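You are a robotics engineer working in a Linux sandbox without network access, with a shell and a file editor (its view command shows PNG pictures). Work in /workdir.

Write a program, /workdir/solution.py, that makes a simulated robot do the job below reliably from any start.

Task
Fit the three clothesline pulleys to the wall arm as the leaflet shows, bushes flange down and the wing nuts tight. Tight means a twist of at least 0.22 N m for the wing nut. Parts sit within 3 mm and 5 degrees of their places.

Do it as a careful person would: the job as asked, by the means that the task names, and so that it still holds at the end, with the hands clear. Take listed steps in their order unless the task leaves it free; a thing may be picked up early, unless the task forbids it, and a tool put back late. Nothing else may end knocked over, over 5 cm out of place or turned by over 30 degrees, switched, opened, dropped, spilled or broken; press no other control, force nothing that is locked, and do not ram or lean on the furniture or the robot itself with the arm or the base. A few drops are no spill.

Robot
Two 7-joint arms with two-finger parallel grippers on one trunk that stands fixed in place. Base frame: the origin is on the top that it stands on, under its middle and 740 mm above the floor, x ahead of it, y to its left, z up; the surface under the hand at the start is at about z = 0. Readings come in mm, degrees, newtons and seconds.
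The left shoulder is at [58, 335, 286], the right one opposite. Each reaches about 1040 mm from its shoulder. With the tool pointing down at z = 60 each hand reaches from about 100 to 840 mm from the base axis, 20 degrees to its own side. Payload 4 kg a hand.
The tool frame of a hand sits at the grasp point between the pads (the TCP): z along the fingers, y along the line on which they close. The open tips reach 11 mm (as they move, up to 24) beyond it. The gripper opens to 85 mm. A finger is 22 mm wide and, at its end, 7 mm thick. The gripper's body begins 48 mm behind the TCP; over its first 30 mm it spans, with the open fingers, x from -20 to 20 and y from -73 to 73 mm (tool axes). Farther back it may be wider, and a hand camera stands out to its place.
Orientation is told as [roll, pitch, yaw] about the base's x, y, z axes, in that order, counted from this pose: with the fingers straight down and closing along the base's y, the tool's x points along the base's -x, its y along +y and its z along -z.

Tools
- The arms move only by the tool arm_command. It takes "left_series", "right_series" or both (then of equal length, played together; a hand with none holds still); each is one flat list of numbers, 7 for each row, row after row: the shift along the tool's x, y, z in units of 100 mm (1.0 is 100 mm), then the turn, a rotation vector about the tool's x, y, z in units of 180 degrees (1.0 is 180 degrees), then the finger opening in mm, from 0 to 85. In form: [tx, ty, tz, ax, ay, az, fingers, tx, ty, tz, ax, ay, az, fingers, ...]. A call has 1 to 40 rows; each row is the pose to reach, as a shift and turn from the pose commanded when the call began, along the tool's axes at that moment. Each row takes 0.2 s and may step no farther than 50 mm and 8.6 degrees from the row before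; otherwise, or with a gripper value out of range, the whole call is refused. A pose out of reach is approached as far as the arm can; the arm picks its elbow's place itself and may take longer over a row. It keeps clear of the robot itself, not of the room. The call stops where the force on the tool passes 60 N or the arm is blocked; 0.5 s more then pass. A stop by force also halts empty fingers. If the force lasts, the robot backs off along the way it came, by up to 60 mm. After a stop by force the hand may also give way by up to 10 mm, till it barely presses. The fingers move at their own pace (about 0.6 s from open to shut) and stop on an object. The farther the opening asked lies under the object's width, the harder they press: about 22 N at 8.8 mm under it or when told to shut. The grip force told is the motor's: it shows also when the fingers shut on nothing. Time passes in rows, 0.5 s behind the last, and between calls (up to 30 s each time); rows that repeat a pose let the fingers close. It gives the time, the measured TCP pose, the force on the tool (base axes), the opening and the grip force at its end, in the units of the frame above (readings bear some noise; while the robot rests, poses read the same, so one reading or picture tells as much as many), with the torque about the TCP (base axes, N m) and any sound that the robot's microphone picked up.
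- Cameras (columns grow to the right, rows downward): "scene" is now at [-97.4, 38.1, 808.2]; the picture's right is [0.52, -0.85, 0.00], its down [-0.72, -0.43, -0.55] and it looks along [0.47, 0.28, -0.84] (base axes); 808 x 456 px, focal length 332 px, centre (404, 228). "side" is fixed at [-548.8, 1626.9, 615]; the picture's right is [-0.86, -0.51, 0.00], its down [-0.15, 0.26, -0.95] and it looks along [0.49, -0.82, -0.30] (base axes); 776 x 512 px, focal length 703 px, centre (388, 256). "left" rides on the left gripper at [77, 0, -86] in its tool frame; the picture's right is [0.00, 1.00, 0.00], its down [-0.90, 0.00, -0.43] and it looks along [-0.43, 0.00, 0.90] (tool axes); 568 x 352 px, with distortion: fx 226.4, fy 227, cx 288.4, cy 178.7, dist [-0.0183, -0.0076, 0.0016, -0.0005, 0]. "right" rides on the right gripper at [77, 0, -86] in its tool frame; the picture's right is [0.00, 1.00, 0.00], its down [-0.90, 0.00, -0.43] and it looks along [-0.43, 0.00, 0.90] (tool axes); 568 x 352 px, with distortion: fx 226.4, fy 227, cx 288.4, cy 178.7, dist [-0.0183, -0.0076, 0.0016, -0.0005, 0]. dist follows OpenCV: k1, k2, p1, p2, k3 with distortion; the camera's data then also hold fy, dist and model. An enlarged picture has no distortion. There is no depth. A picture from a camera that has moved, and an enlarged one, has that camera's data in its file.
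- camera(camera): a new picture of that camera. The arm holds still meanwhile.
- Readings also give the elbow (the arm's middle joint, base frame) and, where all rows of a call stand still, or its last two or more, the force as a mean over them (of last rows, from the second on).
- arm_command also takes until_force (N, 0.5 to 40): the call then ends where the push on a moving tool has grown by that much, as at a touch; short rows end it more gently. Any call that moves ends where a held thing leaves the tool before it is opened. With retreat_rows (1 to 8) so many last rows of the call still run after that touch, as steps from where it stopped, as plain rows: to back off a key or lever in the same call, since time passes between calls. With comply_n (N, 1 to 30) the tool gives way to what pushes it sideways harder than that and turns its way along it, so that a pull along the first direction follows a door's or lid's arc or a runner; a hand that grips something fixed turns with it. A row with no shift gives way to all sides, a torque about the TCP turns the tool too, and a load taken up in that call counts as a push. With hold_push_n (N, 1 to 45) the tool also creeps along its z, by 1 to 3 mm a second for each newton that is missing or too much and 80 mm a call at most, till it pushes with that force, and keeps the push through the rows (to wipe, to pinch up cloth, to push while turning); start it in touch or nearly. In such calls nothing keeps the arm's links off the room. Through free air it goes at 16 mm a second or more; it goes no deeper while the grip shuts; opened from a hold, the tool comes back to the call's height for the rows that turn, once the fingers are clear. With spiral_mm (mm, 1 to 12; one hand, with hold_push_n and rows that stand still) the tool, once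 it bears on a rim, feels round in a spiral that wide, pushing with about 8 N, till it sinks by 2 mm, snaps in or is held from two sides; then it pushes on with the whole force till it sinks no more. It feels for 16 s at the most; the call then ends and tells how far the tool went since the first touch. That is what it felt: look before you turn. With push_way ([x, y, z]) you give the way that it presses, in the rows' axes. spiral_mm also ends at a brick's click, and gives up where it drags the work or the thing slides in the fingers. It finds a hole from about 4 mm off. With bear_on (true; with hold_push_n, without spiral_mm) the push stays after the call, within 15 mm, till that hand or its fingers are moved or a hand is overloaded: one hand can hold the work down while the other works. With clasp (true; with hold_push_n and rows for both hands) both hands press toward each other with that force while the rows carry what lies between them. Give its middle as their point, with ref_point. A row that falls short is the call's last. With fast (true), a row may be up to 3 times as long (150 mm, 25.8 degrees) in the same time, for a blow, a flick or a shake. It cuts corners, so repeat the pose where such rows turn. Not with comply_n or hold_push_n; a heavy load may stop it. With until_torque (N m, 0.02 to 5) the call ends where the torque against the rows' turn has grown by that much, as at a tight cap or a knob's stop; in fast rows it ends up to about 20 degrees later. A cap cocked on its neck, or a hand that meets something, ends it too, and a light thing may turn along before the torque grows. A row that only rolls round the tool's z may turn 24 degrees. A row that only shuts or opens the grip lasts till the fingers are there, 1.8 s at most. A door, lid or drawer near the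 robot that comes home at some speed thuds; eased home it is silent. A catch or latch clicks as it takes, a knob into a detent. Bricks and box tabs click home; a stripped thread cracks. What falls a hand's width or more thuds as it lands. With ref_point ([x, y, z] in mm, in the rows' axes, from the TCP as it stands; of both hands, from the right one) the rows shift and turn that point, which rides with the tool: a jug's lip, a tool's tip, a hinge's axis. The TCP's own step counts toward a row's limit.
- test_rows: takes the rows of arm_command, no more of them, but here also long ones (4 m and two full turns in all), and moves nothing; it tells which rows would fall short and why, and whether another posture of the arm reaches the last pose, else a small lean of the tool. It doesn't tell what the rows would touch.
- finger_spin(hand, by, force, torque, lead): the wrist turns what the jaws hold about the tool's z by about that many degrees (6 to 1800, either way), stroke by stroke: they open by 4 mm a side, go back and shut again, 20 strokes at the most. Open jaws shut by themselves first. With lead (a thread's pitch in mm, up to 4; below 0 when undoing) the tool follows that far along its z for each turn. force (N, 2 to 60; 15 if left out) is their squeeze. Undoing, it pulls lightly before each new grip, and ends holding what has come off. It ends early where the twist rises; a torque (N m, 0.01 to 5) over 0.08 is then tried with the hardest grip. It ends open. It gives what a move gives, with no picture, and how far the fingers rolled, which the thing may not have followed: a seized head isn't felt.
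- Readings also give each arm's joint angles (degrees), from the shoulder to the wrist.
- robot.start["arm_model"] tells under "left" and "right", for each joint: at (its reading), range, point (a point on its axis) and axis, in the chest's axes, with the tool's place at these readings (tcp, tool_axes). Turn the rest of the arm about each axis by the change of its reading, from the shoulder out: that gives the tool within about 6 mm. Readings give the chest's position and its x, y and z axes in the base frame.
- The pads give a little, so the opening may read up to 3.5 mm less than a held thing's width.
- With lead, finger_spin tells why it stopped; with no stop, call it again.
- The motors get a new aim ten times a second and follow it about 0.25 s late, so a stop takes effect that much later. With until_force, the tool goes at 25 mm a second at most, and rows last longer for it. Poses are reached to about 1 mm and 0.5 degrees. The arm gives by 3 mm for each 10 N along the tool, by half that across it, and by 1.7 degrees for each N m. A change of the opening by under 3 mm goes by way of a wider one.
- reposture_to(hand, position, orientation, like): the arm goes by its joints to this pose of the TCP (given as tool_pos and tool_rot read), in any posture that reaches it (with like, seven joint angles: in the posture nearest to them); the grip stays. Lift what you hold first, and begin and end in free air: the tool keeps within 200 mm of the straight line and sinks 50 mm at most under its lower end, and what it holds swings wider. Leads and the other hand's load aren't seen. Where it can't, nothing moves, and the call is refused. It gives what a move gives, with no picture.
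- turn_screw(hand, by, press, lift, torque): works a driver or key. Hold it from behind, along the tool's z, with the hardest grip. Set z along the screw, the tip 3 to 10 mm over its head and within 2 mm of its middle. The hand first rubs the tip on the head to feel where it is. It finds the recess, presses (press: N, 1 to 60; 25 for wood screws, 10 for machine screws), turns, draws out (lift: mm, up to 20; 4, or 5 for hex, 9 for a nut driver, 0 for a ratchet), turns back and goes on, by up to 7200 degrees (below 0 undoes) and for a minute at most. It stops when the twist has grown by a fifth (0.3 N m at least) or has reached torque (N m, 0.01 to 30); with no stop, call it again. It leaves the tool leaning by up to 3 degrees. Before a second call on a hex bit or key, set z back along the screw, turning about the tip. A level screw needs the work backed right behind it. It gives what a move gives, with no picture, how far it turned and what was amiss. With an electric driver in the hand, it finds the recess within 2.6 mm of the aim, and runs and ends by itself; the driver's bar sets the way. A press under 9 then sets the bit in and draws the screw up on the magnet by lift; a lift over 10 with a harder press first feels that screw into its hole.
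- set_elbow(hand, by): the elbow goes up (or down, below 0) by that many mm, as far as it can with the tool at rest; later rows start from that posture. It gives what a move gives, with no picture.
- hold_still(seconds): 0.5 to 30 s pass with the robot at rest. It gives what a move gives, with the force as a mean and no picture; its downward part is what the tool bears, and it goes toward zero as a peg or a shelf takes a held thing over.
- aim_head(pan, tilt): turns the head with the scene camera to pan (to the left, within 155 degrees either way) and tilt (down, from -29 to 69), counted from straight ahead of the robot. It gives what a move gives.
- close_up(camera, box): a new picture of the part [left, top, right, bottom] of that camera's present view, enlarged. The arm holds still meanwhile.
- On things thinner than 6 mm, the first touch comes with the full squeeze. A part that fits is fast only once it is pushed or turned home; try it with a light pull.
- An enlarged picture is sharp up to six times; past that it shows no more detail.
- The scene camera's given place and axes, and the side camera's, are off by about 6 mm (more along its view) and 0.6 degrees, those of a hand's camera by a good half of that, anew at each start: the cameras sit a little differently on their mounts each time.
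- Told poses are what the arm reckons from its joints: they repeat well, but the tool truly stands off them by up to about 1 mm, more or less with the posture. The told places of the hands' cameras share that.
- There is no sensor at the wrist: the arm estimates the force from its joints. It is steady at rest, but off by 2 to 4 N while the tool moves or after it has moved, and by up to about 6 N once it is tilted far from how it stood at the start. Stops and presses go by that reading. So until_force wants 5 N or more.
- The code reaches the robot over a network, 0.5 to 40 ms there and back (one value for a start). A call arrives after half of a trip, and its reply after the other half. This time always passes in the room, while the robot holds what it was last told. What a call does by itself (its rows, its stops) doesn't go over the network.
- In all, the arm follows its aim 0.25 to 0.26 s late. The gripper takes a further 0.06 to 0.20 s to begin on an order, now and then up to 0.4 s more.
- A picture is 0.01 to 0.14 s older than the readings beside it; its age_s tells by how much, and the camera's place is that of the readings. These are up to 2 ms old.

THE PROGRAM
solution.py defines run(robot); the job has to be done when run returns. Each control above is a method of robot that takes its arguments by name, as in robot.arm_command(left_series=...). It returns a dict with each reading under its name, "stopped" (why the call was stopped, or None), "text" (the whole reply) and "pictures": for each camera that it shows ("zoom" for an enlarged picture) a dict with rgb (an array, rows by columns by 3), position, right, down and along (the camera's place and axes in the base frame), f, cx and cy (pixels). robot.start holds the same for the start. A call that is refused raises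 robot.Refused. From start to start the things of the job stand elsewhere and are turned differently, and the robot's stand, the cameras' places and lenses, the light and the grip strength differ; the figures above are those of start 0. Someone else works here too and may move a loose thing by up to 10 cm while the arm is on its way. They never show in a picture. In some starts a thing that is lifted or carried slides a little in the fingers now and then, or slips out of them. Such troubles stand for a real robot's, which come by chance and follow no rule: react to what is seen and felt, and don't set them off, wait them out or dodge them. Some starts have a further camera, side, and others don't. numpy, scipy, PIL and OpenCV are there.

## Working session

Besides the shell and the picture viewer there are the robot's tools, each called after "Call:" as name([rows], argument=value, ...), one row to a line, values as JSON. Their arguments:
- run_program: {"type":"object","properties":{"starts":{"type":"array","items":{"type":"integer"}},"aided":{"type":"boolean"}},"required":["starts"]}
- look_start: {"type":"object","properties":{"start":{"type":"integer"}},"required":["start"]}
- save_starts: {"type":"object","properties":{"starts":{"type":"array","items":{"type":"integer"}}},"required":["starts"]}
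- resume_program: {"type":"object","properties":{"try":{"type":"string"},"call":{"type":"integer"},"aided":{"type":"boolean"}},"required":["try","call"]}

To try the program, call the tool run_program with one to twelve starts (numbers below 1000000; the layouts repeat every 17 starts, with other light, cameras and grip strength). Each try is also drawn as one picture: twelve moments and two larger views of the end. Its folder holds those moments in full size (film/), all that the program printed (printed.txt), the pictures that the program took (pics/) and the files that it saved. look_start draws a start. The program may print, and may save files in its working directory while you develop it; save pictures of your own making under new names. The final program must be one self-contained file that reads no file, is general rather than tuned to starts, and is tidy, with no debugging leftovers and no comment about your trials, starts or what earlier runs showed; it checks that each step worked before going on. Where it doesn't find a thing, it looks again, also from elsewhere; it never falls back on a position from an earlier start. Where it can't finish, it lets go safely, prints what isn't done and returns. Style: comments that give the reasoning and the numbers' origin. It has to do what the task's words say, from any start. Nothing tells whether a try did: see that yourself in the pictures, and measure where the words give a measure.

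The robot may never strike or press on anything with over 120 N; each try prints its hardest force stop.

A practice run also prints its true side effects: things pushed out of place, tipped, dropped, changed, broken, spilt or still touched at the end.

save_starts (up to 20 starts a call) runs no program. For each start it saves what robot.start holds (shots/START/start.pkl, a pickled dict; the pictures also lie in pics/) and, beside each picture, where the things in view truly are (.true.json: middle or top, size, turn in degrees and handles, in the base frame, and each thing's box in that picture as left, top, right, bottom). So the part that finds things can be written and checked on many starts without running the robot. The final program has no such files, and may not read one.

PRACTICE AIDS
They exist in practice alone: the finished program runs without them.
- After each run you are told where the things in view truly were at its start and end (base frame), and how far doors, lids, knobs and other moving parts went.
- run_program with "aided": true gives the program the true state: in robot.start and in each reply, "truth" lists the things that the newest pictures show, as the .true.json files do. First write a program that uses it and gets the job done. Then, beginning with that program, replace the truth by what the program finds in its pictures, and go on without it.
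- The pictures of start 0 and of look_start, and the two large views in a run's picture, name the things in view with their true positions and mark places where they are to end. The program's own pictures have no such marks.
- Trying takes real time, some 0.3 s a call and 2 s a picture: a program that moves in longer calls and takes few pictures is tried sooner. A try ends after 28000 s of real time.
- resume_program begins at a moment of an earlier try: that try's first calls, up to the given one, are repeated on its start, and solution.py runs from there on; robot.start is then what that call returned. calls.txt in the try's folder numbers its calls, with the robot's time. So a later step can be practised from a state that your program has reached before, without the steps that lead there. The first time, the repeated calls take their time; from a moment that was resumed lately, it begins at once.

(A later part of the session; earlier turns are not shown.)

```bash
cd /workdir; cat src/30_vision.py
```

```text
# ---------------------------------------------------------------------------
# Fitting a model to a picture: a coarse search on a grid, then least squares.
# ---------------------------------------------------------------------------


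def shrunk(image, by):
    return cv2.resize(image, None, fx=1 / by, fy=1 / by, interpolation=cv2.INTER_AREA)


class Sight:
    """What a camera takes in from a pose (x right, y down, z along the view)."""

    def __init__(self, pose, f, centre, size):
        self.pose, self.f, self.centre, self.size = pose, f, centre, size
        self.eye = pose[:3, 3]
        self.blocked = np.zeros(size[::-1], np.uint8)
        self.scale = f / self.eye[2]  # pixels per mm, about, on the table

    def depth(self, points):
        return (points - self.eye) @ self.pose[:3, 2]

    def pixels_per_mm(self, points):
        return self.f / np.maximum(self.depth(points), 1.0)

    def project(self, points):
        return (points - self.eye) @ self.pose[:3, :2] * self.pixels_per_mm(points)[..., None] + self.centre

    def on_level(self, pixels, z):
        """Where the sight lines of these pixels come down to the height z."""
        local = (np.asarray(pixels, float) - self.centre) / self.f
        rays = local @ self.pose[:3, :2].T + self.pose[:3, 2]
        return self.eye + rays * (z - self.eye[2]) / np.minimum(rays[..., 2:], -1e-3)

    def shows(self, pixels, margin=0.0):
        return np.all((pixels >= margin) & (pixels <= self.size - 1 - margin), -1)

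    def sees(self, points, margin=0.0):
        """Whether the points, and margin mm round them, are in the picture and not blocked."""
        free = cv2.distanceTransform(np.pad(1 - self.blocked, 1), cv2.DIST_L2, 3)
        column, row = np.clip(self.project(points).round() + 1, 0, self.size + 1).astype(int).T
        return free[row, column].T > margin * self.pixels_per_mm(points)

    def block(self, points):
        """Marks what the hull of these points covers as not to be looked at."""
        ahead = points[self.depth(points) > 10]
        if len(ahead) > 2:
            cv2.fillConvexPoly(self.blocked, cv2.convexHull(self.project(ahead).round().astype(np.int32)), 1)

    def block_balls(self, balls, margin):
        # The balls' outlines are widened by a sixth, to fill the notches between them.
        balls = balls[length(balls[:, :3] - self.eye) > 1.5 * balls[:, 3]]
        rays = unit(balls[:, None, :3] - self.eye)
        across = unit(np.cross(rays, self.pose[:3, 1]))
        angles = np.linspace(0, 2 * np.pi, 12, endpoint=False)[:, None]
        rings = across * np.cos(angles) + np.cross(rays, across) * np.sin(angles)
        for outline in balls[:, None, :3] + rings * (balls[:, None, 3:] * 7 / 6 + margin):
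            self.block(outline)


class View(Sight):
    """An undistorted picture. mounting is the camera's true pose, seen from its told one."""

    def __init__(self, picture, mounting=np.eye(4)):
        self.rgb = picture["rgb"]
        axes = np.c_[picture["right"], picture["down"], picture["along"]]
        self.told = frame(picture["position"], Rotation.from_matrix(axes).as_matrix())
        centre = np.array([picture["cx"], picture["cy"]]) - 0.5  # as an array index
        super().__init__(self.told @ mounting, picture["f"], centre, np.array(self.rgb.shape[1::-1]))
        # The root evens out the strength of edges between light and shade.
        self.tone = 16 * np.sqrt(self.rgb.astype(np.float32) + 8)
        self.smooth = cv2.GaussianBlur(self.tone, (0, 0), 1.0)
        self.heeded = np.ones(self.blocked.shape, np.float32)  # edges elsewhere give no support
        self.fields = {}

    def levels(self):
        """The logarithms of red, green and blue: shade and colour cast only add to these."""
        return np.log(cv2.GaussianBlur(self.rgb.astype(np.float32), (0, 0), 0.8) + 8)

    def sample(self, image, points):
        """The image's values at rows of points; NaN where these are not seen."""
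        image = np.where(self.blocked, np.nan, image).astype(np.float32)
        return cv2.remap(image, self.project(points).astype(np.float32), None, cv2.INTER_LINEAR, borderValue=np.nan)

    def normals(self, points, tangents):
        """The pixels of edge points and the normals of their edges in the picture."""
        pixels = self.project(points)
        along = unit(self.project(points + 0.1 * tangents) - pixels)
        return pixels, np.stack([-along[..., 1], along[..., 0]], -1)

    def edge_field(self, coarseness):
        """The way edges run at each pixel, as cosine and sine of twice their normal's angle.

        Any clear edge counts about 1, so that glare and shadow weigh no more than a faint
        outline. The picture is shrunk by about the coarseness, which is returned as well.
        """
        shrink = 2 ** (max(0, round(2 * np.log2(coarseness))) / 2)
        if shrink not in self.fields:
            small = cv2.GaussianBlur(shrunk(self.tone, shrink), (0, 0), 0.7)
            gx, gy = (cv2.Sobel(small, cv2.CV_32F, *order, scale=1 / 8) for order in ((1, 0), (0, 1)))
            xx, yy, xy = (gx * gx).sum(2), (gy * gy).sum(2), (gx * gy).sum(2)
            # 4 tone steps a pixel is a few times the cameras' grain.
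            weight = shrunk(self.heeded, shrink) / (xx + yy + 4.0 ** 2)
            self.fields[shrink] = np.pad(np.dstack([(xx - yy) * weight, 2 * xy * weight]), ((1, 1), (1, 1), (0, 0)))
        return self.fields[shrink], shrink

    def support(self, points, tangents, shifts, coarseness):
        """How well the picture bears out these edges (0 to 1), for each shift of them."""
        edges, shrink = self.edge_field(coarseness)
        _, normal = self.normals(points, tangents)
        wanted = np.c_[normal[:, 0] ** 2 - normal[:, 1] ** 2, 2 * normal[:, 0] * normal[:, 1]]
        pixels = (self.project(points + shifts[:, None]) + 0.5) / shrink + 0.5
        found = cv2.remap(edges, pixels.astype(np.float32), None, cv2.INTER_LINEAR)
        # Each way that edges run counts about the same, or any long line would bear out much.
        weight = 1 / (0.1 + (wanted @ wanted.T > 0.8).mean(1))
        return (found * wanted).sum(2) @ weight / weight.sum()

    def nearest_edges(self, pixels, normals, reach):
        """The offset along each normal to the likeliest edge, and how clear that is (0 to 1)."""
        offsets = span(reach + 1, 0.5)
        line = pixels[:, None] + normals[:, None] * offsets[:, None]
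        beside = np.c_[-normals[:, 1], normals[:, 0]][:, None]
        tone = sum(cv2.remap(self.smooth, (line + k * beside).astype(np.float32), None, cv2.INTER_LINEAR)
                   for k in (-1.5, 0, 1.5)) / 3
        slope = length(tone[:, 2:] - tone[:, :-2])
        before, here, after = slope[:, :-2], slope[:, 1:-1], slope[:, 2:]
        offsets = offsets[2:-2]
        clearness = here ** 2 / (here ** 2 + 5.0 ** 2) * ((here >= before) & (here >= after))
        best = np.arange(len(pixels)), (clearness * np.exp(-0.7 * (offsets / reach) ** 2)).argmax(1)
        bend = np.minimum(before[best] - 2 * here[best] + after[best], -1e-6)
        peak = offsets[best[1]] + 0.25 * np.clip((before[best] - after[best]) / bend, -1, 1)
        return peak, clearness[best] * self.shows(pixels, reach + 2)


def edges_in_view(view, shape, pose, screens=()):
    """The shape's edges (in its own frame) that none of the (shape, pose) screens hides."""
    points, tangents = shape.edges(apply(inverse(pose), view.eye))
    seen = view.sees(apply(pose, points))
    for screen, place in screens:
        back = inverse(place)
        seen &= ~screen.hides(apply(back @ pose, points), apply(back, view.eye))
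    return points[seen], tangents[seen]


def search(view, shape, poses, shifts, step, screens=()):
    """Tries each pose at all shifts, which lie step apart; returns its best (support, pose), best first."""
    found = [(0.0, poses[len(poses) // 2])]
    for pose in poses:
        points, tangents = edges_in_view(view, shape, pose, screens)
        if len(points) < 10:
            continue
        keep = slice(None, None, 1 + len(points) // 250)
        support = view.support(apply(pose, points[keep]), tangents[keep] @ pose[:3, :3].T, shifts,
                               0.6 * step * view.pixels_per_mm(pose[:3, 3]))
        found.append((support.max(), shifted(pose, shifts[support.argmax()])))
    return sorted(found, key=lambda entry: -entry[0])


def best_fit(fits):
    return max(fits, key=lambda entry: entry[0])


def refine(view, shape, pose, leeway, screens=(), axes=np.eye(3), reach=0.8):
    """Draws the shape's edges onto the picture's; returns (support, pose).

    leeway holds the expected errors of the given pose: three shifts and three turns in axes.
    reach is how far off (mm) an edge is first looked for.
    """
    def moved(change):
        return frame(pose[:3, 3] + axes @ change[:3], turn(axes @ change[3:]) @ pose[:3, :3])

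    change = np.zeros(6)
    scale = view.pixels_per_mm(pose[:3, 3])
    for share in (1.0, 0.7, 0.5, 0.3, 0.2):
        pixel_reach = max(2.0, reach * scale * share)
        now = moved(change)
        points, tangents = edges_in_view(view, shape, now, screens)
        if len(points) < 10:
            return 0.0, pose
        pixels, normals = view.normals(apply(now, points), tangents @ now[:3, :3].T)
        offsets, clearness = view.nearest_edges(pixels, normals, pixel_reach)
        targets = pixels + normals * offsets[:, None]

        def misses(trial):
            return ((view.project(apply(moved(trial), points)) - targets) * normals).sum(1)

        for _ in range(4):
            miss = misses(change)
            slopes = np.stack([(misses(change + 0.01 * k) - miss) / 0.01 for k in np.eye(6)], 1)
            # Neighbours err together, so all points count as 20 measurements of 0.3 pixels.
            weight = clearness / (1 + (3 * miss / pixel_reach) ** 2) * 20 / len(points) / 0.3 ** 2
            firmness = 1 / np.square(leeway)
            change = change - np.linalg.solve(slopes.T * weight @ slopes + np.diag(firmness),
                                              slopes.T @ (weight * miss) + firmness * change)
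    now = moved(change)
    support = view.support(apply(now, points), tangents @ now[:3, :3].T, np.zeros((1, 3)), 0.2 * scale)
    return support[0], now


def locate(view, shape, pose, shifts, leeway, turns=(), screens=(), axes=np.eye(3)):
    """Finds the shape within plus and minus the shift and turn vectors; returns (support, pose)."""
    def search_round(pose, shifts, turns, step):
        vectors = grid(np.degrees(1.5 * step / shape.radius), *turns)
        poses = [turned_about(pose, apply(pose, shape.middle), vector) for vector in vectors]
        return search(view, shape, poses, grid(step, *shifts), step, screens)

    # Any coarser, and the shape's edges would blur into each other and into its shadow.
    step = max(min(length(shifts[0]) / 8, shape.radius / 14), 1 / view.pixels_per_mm(pose[:3, 3]))
    near = [unit(half) * step * 4 / 3 for half in shifts], [unit(half) * np.degrees(step / shape.radius) for half in turns]
    _, pose = best_fit(search_round(rough, *near, step / 3)[0] for _, rough in search_round(pose, shifts, turns, step)[:3])
    return refine(view, shape, pose, leeway, screens, axes, reach=max(0.8, step * 2 / 3))


def find_outline(view, image, outline, contrast, yaws, places, band):
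    """Finds a flat outline within which the image is higher by about the contrast than outside.

    It is tried at all yaws and places, by points that lie band mm to either side of it.
    Returns (score from -1 to 1, pose).
    """
    sides = list(zip(outline, np.roll(outline, -1, 0)))
    spacing = sum(length(b - a) for a, b in sides) / 64
    points, tangents = (np.vstack(column) for column in zip(*[line_points(a, b, spacing) for a, b in sides]))
    outward = np.cross(tangents, unit(np.cross(outline[1] - outline[0], outline[2] - outline[1])))

    def best_of(yaws, places, band):
        found = []
        for yaw in yaws:
            inner, outer = (view.sample(image, (points + side * band * outward) @ turn(yaw * Z).T + places[:, None])
                            for side in (-1, 1))
            scores = np.nansum(np.clip((inner - outer) / contrast, -1, 1), 1) / len(points)
            found.append((scores.max(), yaw, places[scores.argmax()]))
        return best_fit(found)

    score, yaw, place = best_of(yaws, places, band)
    for share in (1 / 2, 1 / 4):
        step, yaw_step = band * share / 2, (yaws[1] - yaws[0]) * share / 2
        score, yaw, place = best_of(yaw + span(6 * yaw_step, yaw_step), place + grid(step, 6 * step * X, 6 * step * Y),
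                                    max(band * share, 2 / view.pixels_per_mm(place)))
    return score, upright(*place, yaw)
```

```bash
cd /workdir; cat src/40_body.py src/50_world.py
```

```text
# ---------------------------------------------------------------------------
# The robot's body: joint angles for a pose, and the room that an arm takes up.
# ---------------------------------------------------------------------------

# From robot.start["arm_model"], without the joints' sideways offsets of about 10 mm. That is
# close enough to judge reach and clearance; the robot itself finds the exact angles.
SHOULDERS = {"left": np.array([60.0, 330.0, 286.0]), "right": np.array([60.0, -330.0, 286.0])}
UPPER_ARM, FOREARM, WRIST_TO_TCP = 420.8, 314.3, 309.5
JOINT_SENSE = {"left": np.array([-1, 1, 1, 1, 1, 1, 1]), "right": np.array([1, 1, -1, 1, -1, 1, -1])}
# Well inside the joints' ranges, so that the small moves at a pose meet no limit.
JOINTS_LOW = np.array([-160, -100, -150, 22, -150, 12, -145])
JOINTS_HIGH = np.array([160, 100, 150, 142, 150, 110, 145])
PAD_HALF_WIDTH, FINGER_THICKNESS = 11.0, 7.0
FINGER_SPARE = 14.0  # the fingers open this much wider than what they take or leave
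LINK_BALLS = 16  # so many of an arm's balls stand for its two long links; the hand's follow


def frames(positions, axes):
    poses = np.tile(np.eye(4), (len(positions), 1, 1))
    poses[:, :3, 3], poses[:, :3, :3] = positions, axes
    return poses


def swing(about_z, about_y):
    return Rotation.from_euler("ZY", np.c_[about_z, about_y], degrees=True).as_matrix()


def bearings(vectors):
    """The two angles of the swing that turns z onto each unit vector."""
    return heading(vectors.T), np.degrees(np.arccos(np.clip(vectors[:, 2], -1, 1)))


def arm_at(hand, joints):
    """The elbow's places and the tool's poses for rows of joint angles."""
    angle = (joints * JOINT_SENSE[hand]).T
    upper = swing(angle[0], angle[1])
    fore = upper @ swing(angle[2], angle[3])
    tool = fore @ swing(angle[4], angle[5]) @ swing(angle[6] + 180, 0 * angle[6])
    elbows = SHOULDERS[hand] + UPPER_ARM * upper[:, :, 2]
    return elbows, frames(elbows + FOREARM * fore[:, :, 2] + WRIST_TO_TCP * tool[:, :, 2], tool)


def joints_for(hand, poses, swivel=0.0):
    """Joint angles for each tool pose, with the elbow swung by swivel from straight up."""
    reach = poses[:, :3, 3] - WRIST_TO_TCP * poses[:, :3, 2] - SHOULDERS[hand]
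    distance, way = length(reach)[:, None], unit(reach)
    along = np.clip((UPPER_ARM ** 2 - FOREARM ** 2 + distance ** 2) / (2 * distance), -UPPER_ARM, UPPER_ARM)
    up = unit(Z - way * way[:, 2:])
    aside = np.cos(np.radians(swivel)) * up + np.sin(np.radians(swivel)) * np.cross(way, up)
    elbows = way * along + aside * np.sqrt(UPPER_ARM ** 2 - along ** 2)
    angles, axes = [], np.eye(3)[None]
    for link in (unit(elbows), unit(reach - elbows), poses[:, :3, 2]):
        angles += bearings((link[:, None] @ axes)[:, 0])
        if len(angles) == 2:
            # An elbow behind the shoulder leans back, rather than the arm turning round.
            behind = (elbows[:, :2] * way[:, :2]).sum(1) < 0
            angles = [wrapped(angles[0] + 180 * behind), np.where(behind, -angles[1], angles[1])]
        axes = axes @ swing(*angles[-2:])
    angles.append(heading(-(poses[:, None, :3, 0] @ axes)[:, 0].T))
    return np.transpose(angles) * JOINT_SENSE[hand]


def joint_room(joints):
    """How far the joint that is nearest to a limit is from it; below 0 if it is beyond."""
    return np.minimum(joints - JOINTS_LOW, JOINTS_HIGH - joints).min(-1)


def tip_reach(opening):
    """How far the finger tips stand beyond the TCP: 11 mm when open, 24 when shut.

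    Between these they move on the arc of their links, which are 57 mm long.
    """
    return 11 + (np.sqrt(57.15 ** 2 - (opening / 2 - 4.9) ** 2) - 43) * 13 / 14.1


def balls_along(start, end, radius):
    """Balls (x, y, z, radius) that fill a rod."""
    count = 2 + int(length(np.subtract(end, start)) / radius)
    return np.c_[np.linspace(start, end, count), np.full(count, radius)]


@lru_cache(64)
def hand_balls(opening):
    """The hand in its tool frame: the told sizes, and beyond them what the cameras show."""
    tip, gap = tip_reach(opening), opening / 2
    rods = [((0, 0, -85), (0, 0, -140), 40), ((0, 0, -170), (0, 0, -WRIST_TO_TCP), 48),
            ((76, 0, -92), (45, 0, -125), 24), ((-38, 0, -88), (-38, 0, -120), 22),
            ((55, -28, -175), (55, 28, -175), 26)]
    for side in (-1, 1):
        rods += [((-7, side * (gap + 4), tip - z), (7, side * (gap + 4), tip - z), 4) for z in (4, 11)]
        rods += [((-5, side * (gap + 6), tip - z), (5, side * (gap + 6), tip - z), 7) for z in (21, 32)]
        rods += [((0, side * (gap + 12), tip - 48), (0, side * (36 + gap * 0.4), -72), 17)]
    return np.vstack([balls_along(*rod) for rod in rods])


def arm_balls(hand, elbows, poses, carried):
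    """For each posture, the balls of both long links and those carried in the tool's frame."""
    share = np.linspace(0, 1, LINK_BALLS // 2)[:, None]
    wrists = poses[:, :3, 3] - WRIST_TO_TCP * poses[:, :3, 2]
    links = [a[:, None] + (b - a)[:, None] * share for a, b in ((SHOULDERS[hand][None], elbows), (elbows, wrists))]
    tool = carried[:, :3] @ poses[:, :3, :3].transpose(0, 2, 1) + poses[:, None, :3, 3]
    radii = np.r_[np.full(LINK_BALLS, 54.0), carried[:, 3]]
    return np.dstack([np.hstack(links + [tool]), np.tile(radii, (len(poses), 1))])


def pedestal_balls(hand):
    return balls_along(SHOULDERS[hand] * (1, 1, 0), SHOULDERS[hand], 52)


# The mast stands at the origin on a round foot with a bracket, and leans back to the head.
MAST_BALLS = np.vstack([balls_along((0, 0, 0), (0, 0, 40), 56), balls_along((-100, 0, 85), (62, 0, 85), 32),
                        balls_along((-15, 0, 100), (-170, 0, 760), 28), [(-165, 0, 850, 100)]])
TRUNK_BALLS = np.vstack([MAST_BALLS, *map(pedestal_balls, SHOULDERS)])
NO_BALLS = np.zeros((0, 4))


# ---------------------------------------------------------------------------
# What is known of the things on the table, and how near the robot comes to them.
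# ---------------------------------------------------------------------------


# A way to hold a part: its width across the pads, the points between them that they should
# cover, the turn of the line on which they close from the part's y, and the height in the
# part's frame that the fingers stay above.
Hold = namedtuple("Hold", "width touch yaw floor_z", defaults=(0, -np.inf))
TIP_GAP = 1.2  # the tool stands off its told pose by up to 1 mm


@dataclass(frozen=True, eq=False)
class Kind:
    name: str
    shape: Shape
    half: tuple      # the half sizes of its footprint along x and y, inside the rounding
    rounding: float
    height: float
    period: float    # the turn about its bore that leaves it the same; 0 if it is round
    seat_z: float    # the height of its base when it has been put on its stud
    holds: tuple     # the first is the usual one, the others serve where it lies awkwardly
    rests: tuple     # its axes as it can lie on a table: upright, on its side, and in other ways
    slack: float     # set down with up to this tilt, it rocks onto its base

    def yaws(self):
        """The turns about its bore that leave it the same."""
        return np.arange(0, 360, self.period or 15)

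    def radius(self):
        return np.hypot(*self.half) + self.rounding

    def turns(self, angle):
        """The turn about the upright that a search has to cover."""
        return [angle * Z] if self.period else []

    def lying(self, axes, place, level=0.0):
        """Its pose with these axes, with its lowest point on the level and its middle over the place."""
        return frame((*(place - axes @ self.shape.middle)[:2], level - (self.shape.corners @ axes[2]).min()), axes)

    def balls(self):
        radius = min(self.half) + self.rounding
        end = Y * (max(self.half) + self.rounding - radius)
        return np.vstack([balls_along(z * Z - end, z * Z + end, radius)
                          for z in (min(radius, self.height / 2), max(self.height - radius, self.height / 2))])

    def grip(self, hold, lean, ups=(Z,)):
        """The load of a hand that leans about its closing line; None if the pads would miss it.

        ups are the directions, in the part's frame, that point up where it is taken and left:
        the finger tips keep TIP_GAP off the table there, and the rest of the hand must clear it too.
        Short of that the pads cover the hold's points as well as may be. They reach up to 12 mm
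        past them, so that a part that slides in the fingers is still held.
        """
        axes = turn(hold.yaw * Z) @ turn(lean * Y) @ FINGERS_DOWN
        offsets = grid(0.5, 14 * X, 20 * Z)
        tips = np.mean(hold.touch, 0) + offsets @ axes.T
        outside = (hold.width + FINGER_SPARE) / 2 + FINGER_THICKNESS
        fingers = np.array(list(itertools.product((-PAD_HALF_WIDTH, PAD_HALF_WIDTH), (-outside, outside), (0, -35))))
        corners = tips[:, None] + fingers @ axes.T
        allowed = corners[..., 2].min(1) >= hold.floor_z
        tables = [(up, (self.shape.corners @ up).min()) for up in ups]
        for up, level in tables:
            allowed &= (corners @ up).min(1) >= level + TIP_GAP - 1e-6
        x, _, z = np.moveaxis((hold.touch - tips[:, None]) @ axes, -1, 0)
        cover = np.clip(np.minimum(1.4 * (PAD_HALF_WIDTH - np.abs(x)), -z), 0, 12).mean(1) * allowed
        best = np.argmax(cover - 0.02 * length(offsets))
        tool = frame(tips[best] - tip_reach(hold.width) * axes[:, 2], axes)
        hand = hand_balls(hold.width + FINGER_SPARE)
        clear = all((apply(tool, hand[:, :3]) @ up - hand[:, 3]).min() > level + 0.5 for up, level in tables)
        return Load(self, inverse(tool), hold.width) if clear and cover[best] >= 1.5 else None


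def on_bore(*heights):
    return np.outer(heights, Z)


def tipped(angle, roll=0):
    """The axes of a part that is rolled about its bore and then tipped over."""
    return turn(angle * Y) @ turn(roll * Z)


# The flange lies on the deck and the sheave on the flange (3 mm); the guard's plate lies on the
# bush (24 mm). A nut first rests on the stud's chamfer. A bush is held by its barrel or flange,
# a sheave by both rims, a guard by its legs or across its plate, and a nut by its wing tips or
# hub. The rests are the faces of each shape's hull on which it would not topple, and the slack
# is 0.6 of the tilt at which it would.
BUSHES = Kind("bush", BUSH, (0, 0), 12, 24, 0, DECK_Z,
              (Hold(15, on_bore(13, 18, 23), floor_z=5), Hold(24, on_bore(1.5))),
              (tipped(0), tipped(103), tipped(180)), 30)
SHEAVES = Kind("sheave", SHEAVE, (0, 0), 24, 18, 0, DECK_Z + 3,
               (Hold(48, on_bore(3, 16)),),
               (tipped(0), tipped(90)), 40)
GUARDS = Kind("guard", GUARD, (14, 31.5), 0, 36, 180, DECK_Z + 24 - 31.4,
              (Hold(63, grid(8, 8 * X, 8 * Z) * (0.6, 1, 1) + 26 * Z), Hold(28, grid(5, 5 * Y) + 33 * Z, yaw=90)),
              (tipped(0), tipped(90), tipped(180), tipped(90, 90)), 16)
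NUTS = Kind("wing nut", NUT, (0, 11), 10, 22, 180, STUD_TOP_Z - 2.5,
            (Hold(41, on_bore(14, 18)), Hold(18, on_bore(4, 9), yaw=90)),
            (tipped(0), tipped(120), tipped(99, 10), tipped(99, -10), tipped(49, 90)), 30)
KINDS = (BUSHES, SHEAVES, GUARDS, NUTS)  # in the leaflet's order
NUT_TIGHT_Z = GUARDS.seat_z + GUARDS.height
PITCH = 1.25  # of the M8 studs

TABLE_HALF = (400, 700)
# The leaflet's board leans back by 145 mm over its height of 262 mm; its prop ends at 193 mm.
LEAFLET_HALF_WIDTH, LEAFLET_TOP, LEAFLET_DEPTH = 210, np.array([145.0, 0.0, 262.0]), 193
# Nothing that lies on the table, wherever it may be put, is higher than the wall plate.
CLUTTER_Z = 82
# How far off a camera may place a thing, from its told errors and its distance to the table.
HEAD_ERROR, HAND_ERROR = 45.0, 10.0


@dataclass(eq=False)
class Part:
    kind: Kind
    pose: np.ndarray

    def middle(self):
        return apply(self.pose, self.kind.shape.middle)

    def stands(self):
        """Whether it stands upright on the table."""
        return tilt(self.pose) < 1 and self.pose[2, 3] < 1

    def screen(self):
        return self.kind.shape, self.pose

    def solid(self):
        (x, y), kind = self.kind.half, self.kind
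        return solid(self.pose, (-x, x), (-y, y), (0, kind.height), kind.rounding)


@dataclass(eq=False)
class Load(Part):
    """A part in a hand, with its pose in the tool's frame."""
    width: float  # across the pads

    def opening(self):
        return self.width + FINGER_SPARE


Solid = namedtuple("Solid", "pose half rounding")  # a box, widened all round its z by the rounding


def solid(pose, x_range, y_range, z_range, rounding=0.0):
    low, high = np.transpose([x_range, y_range, z_range])
    return Solid(pose @ frame((low + high) / 2), (high - low) / 2, rounding)


def points_in(box, margin=0.0):
    shares = np.array(list(itertools.product(np.linspace(-1, 1, 4), repeat=3)))
    return apply(box.pose, shares * (box.half + (box.rounding, box.rounding, 0) + margin))


def gaps(balls, solids):
    """The distance from each ball to the nearest solid; below 0 where it is in one."""
    nearest = np.full(balls.shape[:-1], np.inf)
    for box in solids:
        x, y, z = np.moveaxis(np.abs(apply(inverse(box.pose), balls[..., :3])) - box.half, -1, 0)
        nearest = np.minimum(nearest, corner_gap(corner_gap(x, y) - box.rounding, z))
    return nearest - balls[..., 3]


def corner_gap(a, b):
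    return np.hypot(np.maximum(a, 0), np.maximum(b, 0)) + np.minimum(np.maximum(a, b), 0)


def ball_gaps(balls, others):
    """The distance from each ball to the nearest of the other balls."""
    distances = cdist(balls[..., :3].reshape(-1, 3), others[:, :3]) - others[:, 3]
    return distances.min(1, initial=np.inf).reshape(balls.shape[:-1]) - balls[..., 3]


@dataclass
class World:
    table: np.ndarray = None    # its middle, with x toward the wall behind the leaflet
    leaflet: np.ndarray = None  # the middle of its lower edge, with x toward its back
    doubt: float = HEAD_ERROR   # how far off the leaflet may be
    wall_arm: np.ndarray = None
    wall_arm_sure: bool = False
    slid: np.ndarray = field(default_factory=lambda: 0 * X)  # how far the robot has moved the wall arm
    loose: list = field(default_factory=list)
    fitted: tuple = field(default_factory=lambda: ([], [], []))  # each stud's parts, in its frame
    unchecked: set = field(default_factory=set)                  # studs that may hold one part more
    tight: set = field(default_factory=set)

    def stud(self, index, z=0.0):
        return self.wall_arm @ frame((STUD_X[index], 0, z))

    def stud_through(self, part):
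        """The stud that the part is on, or None."""
        return next((index for index in range(3) if apart(self.stud(index), part.pose) < 10), None)

    def stack(self, index):
        return [Part(part.kind, self.stud(index) @ part.pose) for part in self.fitted[index]]

    def stacks(self):
        return [part for index in range(3) for part in self.stack(index)]

    def assembly(self):
        """The shape of the wall arm with all that is fitted to it."""
        return Shape(*WALL_ARM.solids, *[Placed(part.kind.shape, shifted(part.pose, x * X))
                                         for x, parts in zip(STUD_X, self.fitted) for part in parts])

    def next_kind(self, index):
        return KINDS[len(self.fitted[index])]

    def lacking(self, kind):
        return [index for index, parts in enumerate(self.fitted) if len(parts) <= KINDS.index(kind)]

    def of_kind(self, kind):
        return [part for part in self.loose if part.kind is kind]

    def leaflet_solids(self, margin=0.0):
        wide = (-LEAFLET_HALF_WIDTH - margin, LEAFLET_HALF_WIDTH + margin)
        board = self.leaflet @ frame(axes=turn(Y * angle_between(LEAFLET_TOP, Z)))
        return [solid(board, (-margin, 20), wide, (-margin, length(LEAFLET_TOP) + margin)),
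                solid(self.leaflet, (LEAFLET_TOP[0] / 2, LEAFLET_DEPTH + margin), wide, (0, LEAFLET_TOP[2] / 2))]

    def room_solids(self):
        """The leaflet, and the walls along the table's back and its right end."""
        far, (deep, wide) = 2000, np.subtract(TABLE_HALF, HEAD_ERROR)
        return self.leaflet_solids(self.doubt) + [solid(self.table, (deep, far), (-far, far), (0, far)),
                                                  solid(self.table, (-far, far), (-far, -wide), (0, far))]

    def wall_arm_solids(self, but_stud=None):
        """The deck first, then all that rises above it."""
        solids = [solid(self.wall_arm, (-180, 140), (-27, 27), (0, DECK_Z)),
                  solid(self.wall_arm, (-185, -180), (-45, 45), (0, 80))]
        for index in set(range(3)) - {but_stud}:
            solids += [solid(self.stud(index), (0, 0), (0, 0), (0, STUD_TOP_Z), 4)]
            solids += [part.solid() for part in self.stack(index)]
        return solids

    def clutter_solids(self, but_part=None, but_stud=None):
        return self.wall_arm_solids(but_stud) + [part.solid() for part in self.loose if part is not but_part]
```

```bash
cd /workdir; cat src/60_robot.py src/70_moves.py
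```

```text
# ---------------------------------------------------------------------------
# The robot's controls: cameras and arms.
# ---------------------------------------------------------------------------


class Trouble(Exception):
    """A step did not work out. The job looks again and tries anew."""


class Link:
    """Passes calls on to the robot and keeps the newest of each reading."""

    def __init__(self, robot):
        self.robot = robot
        self.readings = dict(robot.start)

    def call(self, control, **arguments):
        try:
            reply = getattr(self.robot, control)(**arguments)
        except self.robot.Refused as refusal:
            raise Trouble(f"{control} was refused: {refusal}") from refusal
        self.readings.update(reply)
        return reply


class HandCamera:
    """Takes enlarged pictures only, as these have no distortion."""

    def __init__(self, arm):
        self.arm = arm
        self.first = View(arm.link.robot.start["pictures"][arm.hand])
        self.on_hand = inverse(arm.pose()) @ self.first.told
        self.mounting = np.eye(4)
        self.calibrated = False

    def sight(self, tool_pose):
        return Sight(tool_pose @ self.on_hand @ self.mounting, self.first.f, self.first.centre, self.first.size)

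    def cut(self, middle, zoom):
        """A picture of the view about this pixel. Beyond six times it would get no sharper."""
        self.arm.settle()
        extent = np.round(self.first.size / np.clip(zoom, 1, 6))
        low = np.clip(np.round(middle - extent / 2), 0, self.first.size - extent)
        reply = self.arm.link.call("close_up", camera=self.arm.hand, box=[int(v) for v in (*low, *(low + extent))])
        return View(reply["pictures"]["zoom"], self.mounting)

    def whole(self):
        return self.cut(self.first.centre, 1)

    def around(self, point, radius):
        sight = self.sight(self.arm.pose())
        return self.cut(sight.project(point), sight.size[1] / (2 * radius * sight.pixels_per_mm(point)))


class Arm:
    def __init__(self, link, hand):
        self.link, self.hand = link, hand
        # Rows count from the pose last commanded, which the arm trails while it moves or presses.
        self.aim = self.pose()
        self.at_rest = True
        self.fingers = self.spread = 85.0  # the opening that is asked for, and the last one but for a grip
        self.load = None
        self.camera = HandCamera(self)

    def reading(self, name):
        return np.array(self.link.readings[f"{self.hand}_{name}"], float)

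    def pose(self):
        axes = Rotation.from_euler("xyz", self.reading("tool_rot"), degrees=True).as_matrix()
        return frame(self.reading("tool_pos"), axes @ FINGERS_DOWN)

    def joints(self):
        return self.reading("joint angles")

    def opening(self):
        return float(self.reading("opening"))

    def torque(self):
        """The torque on the tool about the upright."""
        return self.reading("torque")[2]

    def carried_balls(self):
        return carried_balls(self.opening(), self.load)

    def balls(self):
        return arm_balls(self.hand, self.reading("elbow")[None], self.pose()[None], self.carried_balls())[0]

    def held(self):
        """Its load, with its pose in the base frame."""
        return Part(self.load.kind, self.pose() @ self.load.pose)

    def finger_screen(self):
        """The fingers as a (shape, pose) that hides what lies behind them."""
        gap, tip = self.opening() / 2, tip_reach(self.opening())
        return Shape(*[block((-11.5, 11.5), sorted((side * (gap + 0.2), side * (gap + 9))), (tip - 60, tip + 0.5))
                       for side in (1, -1)]), self.pose()

    def settle(self):
        """Lets the arm come to rest, as a picture is a little older than the readings."""
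        if not self.at_rest:
            self.link.call("hold_still", seconds=0.5)
            self.at_rest = True

    def has_lost_load(self):
        return self.load is not None and self.opening() < 3

    def conclude(self, reply, goal, by_touch=False):
        """Notes where a move has left the arm; tells whether it ended early."""
        stopped = bool(reply["stopped"])
        # The arm keeps within 1 mm and 0.5 degrees of its aim, and gives 3 mm for each 10 N.
        error = inverse(goal) @ self.pose()
        short = length(error[:3, 3]) > 8 or length(turn_of(error[:3, :3])) > 4
        self.aim, self.at_rest = self.pose() if stopped or short else goal, False
        if self.has_lost_load():
            raise Trouble(f"the {self.load.kind.name} has left the {self.hand} hand")
        if (stopped and not by_touch) or (short and not stopped):
            raise Trouble(f"the {self.hand} arm did not get there: {reply['stopped'] or 'out of reach'}")
        return stopped

    def follow(self, poses, **feeling):
        """Runs a row for each pose; tells whether they ended early."""
        series = []
        for pose in poses:
            step = inverse(self.aim) @ pose
            series += [*step[:3, 3] / 100, *turn_of(step[:3, :3]) / 180, self.fingers]
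        reply = self.link.call("arm_command", **{f"{self.hand}_series": [float(v) for v in series]}, **feeling)
        return self.conclude(reply, poses[-1], bool(feeling))

    def move(self, *goals, stride=20.0, **feeling):
        """Goes straight from goal to goal, by stride mm and 8 degrees a row at the most."""
        poses = [self.aim]
        for goal in goals:
            start = poses[-1]
            step = inverse(start) @ goal
            shift, vector = step[:3, 3], turn_of(step[:3, :3])
            count = 1 + int(max(length(shift) / stride, length(vector) / 8))
            poses += [start @ frame(shift * k / count, turn(vector * k / count)) for k in range(1, count + 1)]
        return any(self.follow(poses[first:first + 40], **feeling) for first in range(1, len(poses), 40))

    def feel(self, *goals, stride=5.0):
        """Goes slowly; tells whether it touched something. The force reading errs by up to 4 N."""
        return self.move(*goals, stride=stride, until_force=9.0)

    def swing(self, pivot, angle):
        """Turns the hand about the upright through the pivot."""
        count = 1 + int(abs(angle) / 8)
        self.follow([turned_about(self.aim, pivot, Z * angle * k / count) for k in range(1, count + 1)])

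    def roll(self, angle, **feeling):
        """Turns the hand about its own z; a positive angle tightens a nut."""
        # The last joint makes 70 degrees a second; beyond that the whole arm would swing along.
        count = 1 + int(abs(angle) / 12)
        return self.follow([self.aim @ upright(0, 0, 0, angle * k / count) for k in range(1, count + 1)], **feeling)

    def set_fingers(self, opening):
        opening = min(opening, 85.0)
        if opening != self.fingers:
            self.fingers, self.spread = opening, opening or self.spread
            self.follow([self.aim])

    def release(self):
        """Opens the fingers as far as they were before they closed."""
        self.load = None
        self.set_fingers(self.spread)

    def close_on(self, width):
        """Shuts the fingers; tells whether they hold that width. It reads up to 3.5 mm less."""
        self.set_fingers(0)
        return -4 < self.opening() - width < 2.5

    def reposture(self, goal, joints):
        angles = Rotation.from_matrix(goal[:3, :3] @ FINGERS_DOWN).as_euler("xyz", degrees=True)
        reply = self.link.call("reposture_to", hand=self.hand, position=goal[:3, 3].tolist(),
                               orientation=angles.tolist(), like=joints.tolist())
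        self.conclude(reply, goal)


def carried_balls(opening, load):
    """The balls of a hand and of the part that it holds, in the tool's frame."""
    if not load:
        return hand_balls(opening)
    held = load.kind.balls()
    return np.vstack([hand_balls(opening), np.c_[apply(load.pose, held[:, :3]), held[:, 3]]])


# ---------------------------------------------------------------------------
# Choosing postures, and getting the arms there without touching anything.
# ---------------------------------------------------------------------------

HOVER_Z = CLUTTER_Z + 14  # the lowest point of a hand and its load before and after each descent
JOINT_SPEED = 20.0        # degrees a second, in reposture_to
IMPOSSIBLE = 1e4          # the cost of what cannot be done
SWIVELS = (0, -30, 30)    # the elbow stays up unless it is in the way there
ROOM_GAP, ARM_GAP = 8.0, 20.0  # the least that is kept from what stands fixed, and from the other arm

# A checked way to work somewhere: the tool's pose there, the pose and joints from which it
# comes down, the balls that the arm passes through, and its drawbacks, counted as seconds.
Stance = namedtuple("Stance", "arm pose hover joints balls cost")


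def hover_over(pose, carried):
    lowest = (apply(pose, carried[:, :3])[:, 2] - carried[:, 3]).min()
    return shifted(pose, Z * (HOVER_Z - lowest))


def descent(pose, carried, set_back=0.0):
    """The route straight down to a pose. Its hover may be set back from the camera's side."""
    above = hover_over(pose, carried)
    heights = np.linspace(0, above[2, 3] - pose[2, 3], 5)
    return [shifted(above, -set_back * np.cross(pose[:3, 1], -Z))] + [shifted(pose, z * Z) for z in heights]


def airy_joints(hand, bearings, radii, heights, rolls):
    """Postures high over the table, with the elbow up and the fingers down."""
    cases = np.array(list(itertools.product(bearings, radii, heights, rolls)))
    poses = [upright(*SHOULDERS[hand][:2], height, bearing) @ frame(radius * X, turn(180 * Z) @ FINGERS_DOWN)
             for bearing, radius, height, _ in cases]
    joints = joints_for(hand, np.array(poses))
    joints[:, 6] = cases[:, 3]
    return joints[joint_room(joints) >= 0]


def seconds(start, end):
    return np.abs(end - start).max(-1) / JOINT_SPEED


def alike(first, second):
    return first.arm is second.arm and np.abs(first.joints - second.joints).max() < 22


def cheapest(stances):
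    return min((stance.cost for stance in stances), default=IMPOSSIBLE)


class Mover:
    def __init__(self, world, arms):
        self.world, self.arms = world, arms
        self.last = None    # the stance last gone to
        self.shunned = []   # stances at which, or on the way to which, something went wrong
        self.random = np.random.default_rng(0)

    def other(self, arm):
        return self.arms[1 - self.arms.index(arm)]

    def room_gaps(self, arm, balls):
        """For each posture's balls, how far they keep from all that is tall and stands fixed."""
        # The other arm's shoulder stays where it is, however that arm makes room.
        other = self.other(arm).hand
        fixed = np.vstack([MAST_BALLS, pedestal_balls(other), [*SHOULDERS[other] + 20 * Z, 54 + ARM_GAP]])
        own = ball_gaps(balls[..., LINK_BALLS:, :], pedestal_balls(arm.hand)).min(-1)
        balls = balls[..., 2:, :]  # nor can its own shoulder keep farther off
        return np.minimum(np.minimum(gaps(balls, self.world.room_solids()), ball_gaps(balls, fixed)).min(-1), own)

    def stances(self, arm, routes, opening, clutter, load=None):
        """Checks routes. Each holds a hover pose, the working pose and others that are passed.

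        The last joint cannot reach a span of 70 degrees, so poses that are turned by 60 at the
        most from one to the next prove that it can turn through them all.
        """
        if not routes:
            return []
        routes, found = np.array(routes), []
        carried, hand = carried_balls(opening, load), slice(LINK_BALLS, LINK_BALLS + len(hand_balls(opening)))
        for swivel in SWIVELS:
            joints = joints_for(arm.hand, routes.reshape(-1, 4, 4), swivel).reshape(len(routes), -1, 7)
            # Where the arm already stands, the limits give by 3 degrees and 3 mm, or it would dither.
            give = 3.0 * (np.abs(joints[:, 0] - arm.joints()).max(1) < 15)
            limits = joint_room(joints).min(1)
            usable = np.flatnonzero(limits + give >= 0)
            if not usable.size or any(stance.cost < 3 for stance in found):
                continue
            balls = arm_balls(arm.hand, *arm_at(arm.hand, joints[usable].reshape(-1, 7)), carried)
            over_table = (balls[:, hand, 2] - balls[:, hand, 3]).reshape(len(usable), -1).min(1)
            near = gaps(balls[:, hand], clutter).reshape(len(usable), -1).min(1)
            room = self.room_gaps(arm, balls).reshape(len(usable), -1).min(1)
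            costs = (np.maximum(12 - near, 0) + np.maximum(40 - room, 0) / 5 + np.maximum(4 - limits[usable], 0) / 2
                     + abs(swivel) / 10)
            for k in np.flatnonzero((over_table > 0) & (near > 1.5) & (room + give[usable] > ROOM_GAP)):
                hover, pose = routes[usable[k], :2]
                passed = balls.reshape(len(usable), -1, 4)[k]
                found.append(self.rated(Stance(arm, pose, hover, joints[usable[k], 0], passed, costs[k])))
        return found

    def airy_stances(self, arm, radii, rolls):
        joints = airy_joints(arm.hand, range(-150, 180, 25), radii, (220, 380), rolls)
        elbows, poses = arm_at(arm.hand, joints)
        balls = arm_balls(arm.hand, elbows, poses, arm.carried_balls())
        room = self.room_gaps(arm, balls)
        return [self.rated(Stance(arm, poses[k], poses[k], joints[k], balls[k], max(40 - room[k], 0) / 2))
                for k in np.flatnonzero(room > ROOM_GAP)]

    def switch_cost(self, arm):
        """The arm that worked last mostly has to make room for the other."""
        return 7.0 if self.last and self.last.arm is not arm else 0.0

    def rated(self, stance):
        return stance._replace(cost=stance.cost + 15 * sum(alike(stance, old) for old in self.shunned))

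    def effort(self, stance):
        return stance.cost + seconds(stance.arm.joints(), stance.joints) + self.switch_cost(stance.arm)

    def shun_last(self):
        if self.last:
            self.shunned.append(self.last)

    def spare_room(self, arm, joints, others, offsets=0.0):
        """For each posture, how much more than needed it keeps from room, other balls and clutter."""
        balls = arm_balls(arm.hand, *arm_at(arm.hand, joints), arm.carried_balls()) + offsets
        return np.array([self.room_gaps(arm, balls) - ROOM_GAP, ball_gaps(balls, others).min(1) - ARM_GAP,
                         (balls[..., 2] - balls[..., 3]).min(1) - CLUTTER_Z - 3])

    def route(self, stance, others, patience=0):
        """The quickest row of postures to the stance that avoids these balls; None if there is none.

        It passes through raised and airy postures and, with patience, through random ones near those.
        """
        arm, postures = stance.arm, [stance.arm.joints(), stance.joints]
        between = []
        for joints, pose in zip(postures, (arm.pose(), stance.hover)):
            raised = np.array([shifted(pose, Z * rise) for rise in (60, 180)])
            bearings = heading(pose[:3, 3] - SHOULDERS[arm.hand]) + span(20, 20)
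            between += [*(joints_for(arm.hand, raised, swivel) for swivel in SWIVELS),
                        airy_joints(arm.hand, bearings, (280, 450), (220, 380), [np.clip(joints[6], -140, 140)])]
        between = np.vstack(between)
        between = np.vstack([between, self.random.normal(self.random.choice([*postures, *between], 150 * patience), 15)])
        between = between[(joint_room(between) >= 0) & (self.spare_room(arm, between, others) >= 0).all(0)]
        postures = np.vstack([postures, between[:120]])
        model_error = np.r_[arm.pose()[:3, 3] - arm_at(arm.hand, postures[:1])[1][0, :3, 3], 0]

        @lru_cache(None)
        def is_free(first, second):
            # In reposture_to all joints turn evenly; 2.5 degrees are 35 mm at full reach.
            change = postures[second] - postures[first]
            share = np.linspace(0, 1, 4 + int(np.abs(change).max() / 2.5))[:, None]
            joints = postures[first] + change * share
            spare = self.spare_room(arm, joints, others, (1 - share[:, None]) * model_error * (first == 0))
            # An arm that stands too near to something may leave, but come no nearer.
            allowed = np.minimum(spare[:, :1] - 2, 0) if first == 0 else 0
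            # reposture_to refuses a way on which the tool sinks by 50 mm.
            heights = arm_at(arm.hand, joints)[1][:, 2, 3]
            return (spare >= allowed).all() and heights.min() > heights[[0, -1]].min() - 40

        times = 1 + seconds(postures[:, None], postures)
        for _ in range(1500):
            before, way = dijkstra(times, indices=0, return_predecessors=True)[1], [1]
            if before[1] < 0:
                break
            while way[0]:
                way.insert(0, before[way[0]])
            blocked = next((leg for leg in zip(way, way[1:]) if not is_free(*leg)), None)
            if blocked is None:
                return list(postures[way])
            times[blocked] = times[blocked[::-1]] = np.inf
        return None

    def run_route(self, arm, postures):
        for start, end in zip(postures, postures[1:]):
            # reposture_to refuses wide arcs: one of 75 degrees stays within its 200 mm.
            count = 1 + int(np.abs(end - start)[:6].max() / 75)
            for joints in np.linspace(start, end, count + 1)[1:]:
                arm.reposture(arm_at(arm.hand, joints[None])[1][0], joints)

    def rise(self, arm):
        hover = hover_over(arm.aim, arm.carried_balls())
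        if hover[2, 3] > arm.aim[2, 3] + 6:
            arm.move(hover, stride=12.0)

    def make_room(self, arm, stance):
        """Takes the arm well away from the other's stance; returns the other's route there, or None."""
        def drawback(parked):
            gap = ball_gaps(stance.balls, parked.balls)
            return self.effort(parked) - np.minimum(gap, 250).mean() / 20 - min(gap.min(), 100) / 5

        parkings = sorted((parked for parked in self.airy_stances(arm, (280, 400), [0])
                           if ball_gaps(stance.balls, parked.balls).min() > ARM_GAP), key=drawback)
        for patience in (0, 2):
            if self.route(stance, NO_BALLS, patience):
                for parked in parkings[:4] if patience else parkings:
                    away = self.route(parked, stance.arm.balls(), patience)
                    way = away and self.route(stance, parked.balls, patience)
                    if way:
                        self.run_route(arm, away)
                        return way
        return None

    def travel(self, stances, drawback=None):
        """Goes to the hover of the best stance to which there is a way, and returns that stance."""
        for arm in self.arms:
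            self.rise(arm)
        stances = sorted(stances, key=drawback or self.effort)
        for _ in range(5):
            if not stances:
                break
            self.last = stance = stances[0]
            other = self.other(stance.arm)
            wide_berth = other.balls() + (0, 0, 0, 2 * ARM_GAP)
            way = ball_gaps(stance.balls, wide_berth).min() > ARM_GAP and self.route(stance, wide_berth)
            way = way or self.make_room(other, stance)
            if way:
                self.run_route(stance.arm, way)
                return stance
            self.shun_last()
            stances = [rest for rest in stances if not alike(rest, stance)]
        raise Trouble("no posture with a free way to it reaches the place")

    def approach(self, stances, look):
        """Goes to one of stances() and looks, and again if that shows things to be elsewhere."""
        found = stances()
        for _ in range(4):
            there = self.travel(found)
            look(there.arm)
            found = stances()
            # From this near, the hand can go on without a planned route.
            near = [stance for stance in found if alike(stance, there) and apart(stance.hover, there.hover) < 25]
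            if near and min(map(self.effort, near)) < min(map(self.effort, found)) + 5:
                return min(near, key=self.effort)
        raise Trouble("the place is not where it is seen from afar")
```

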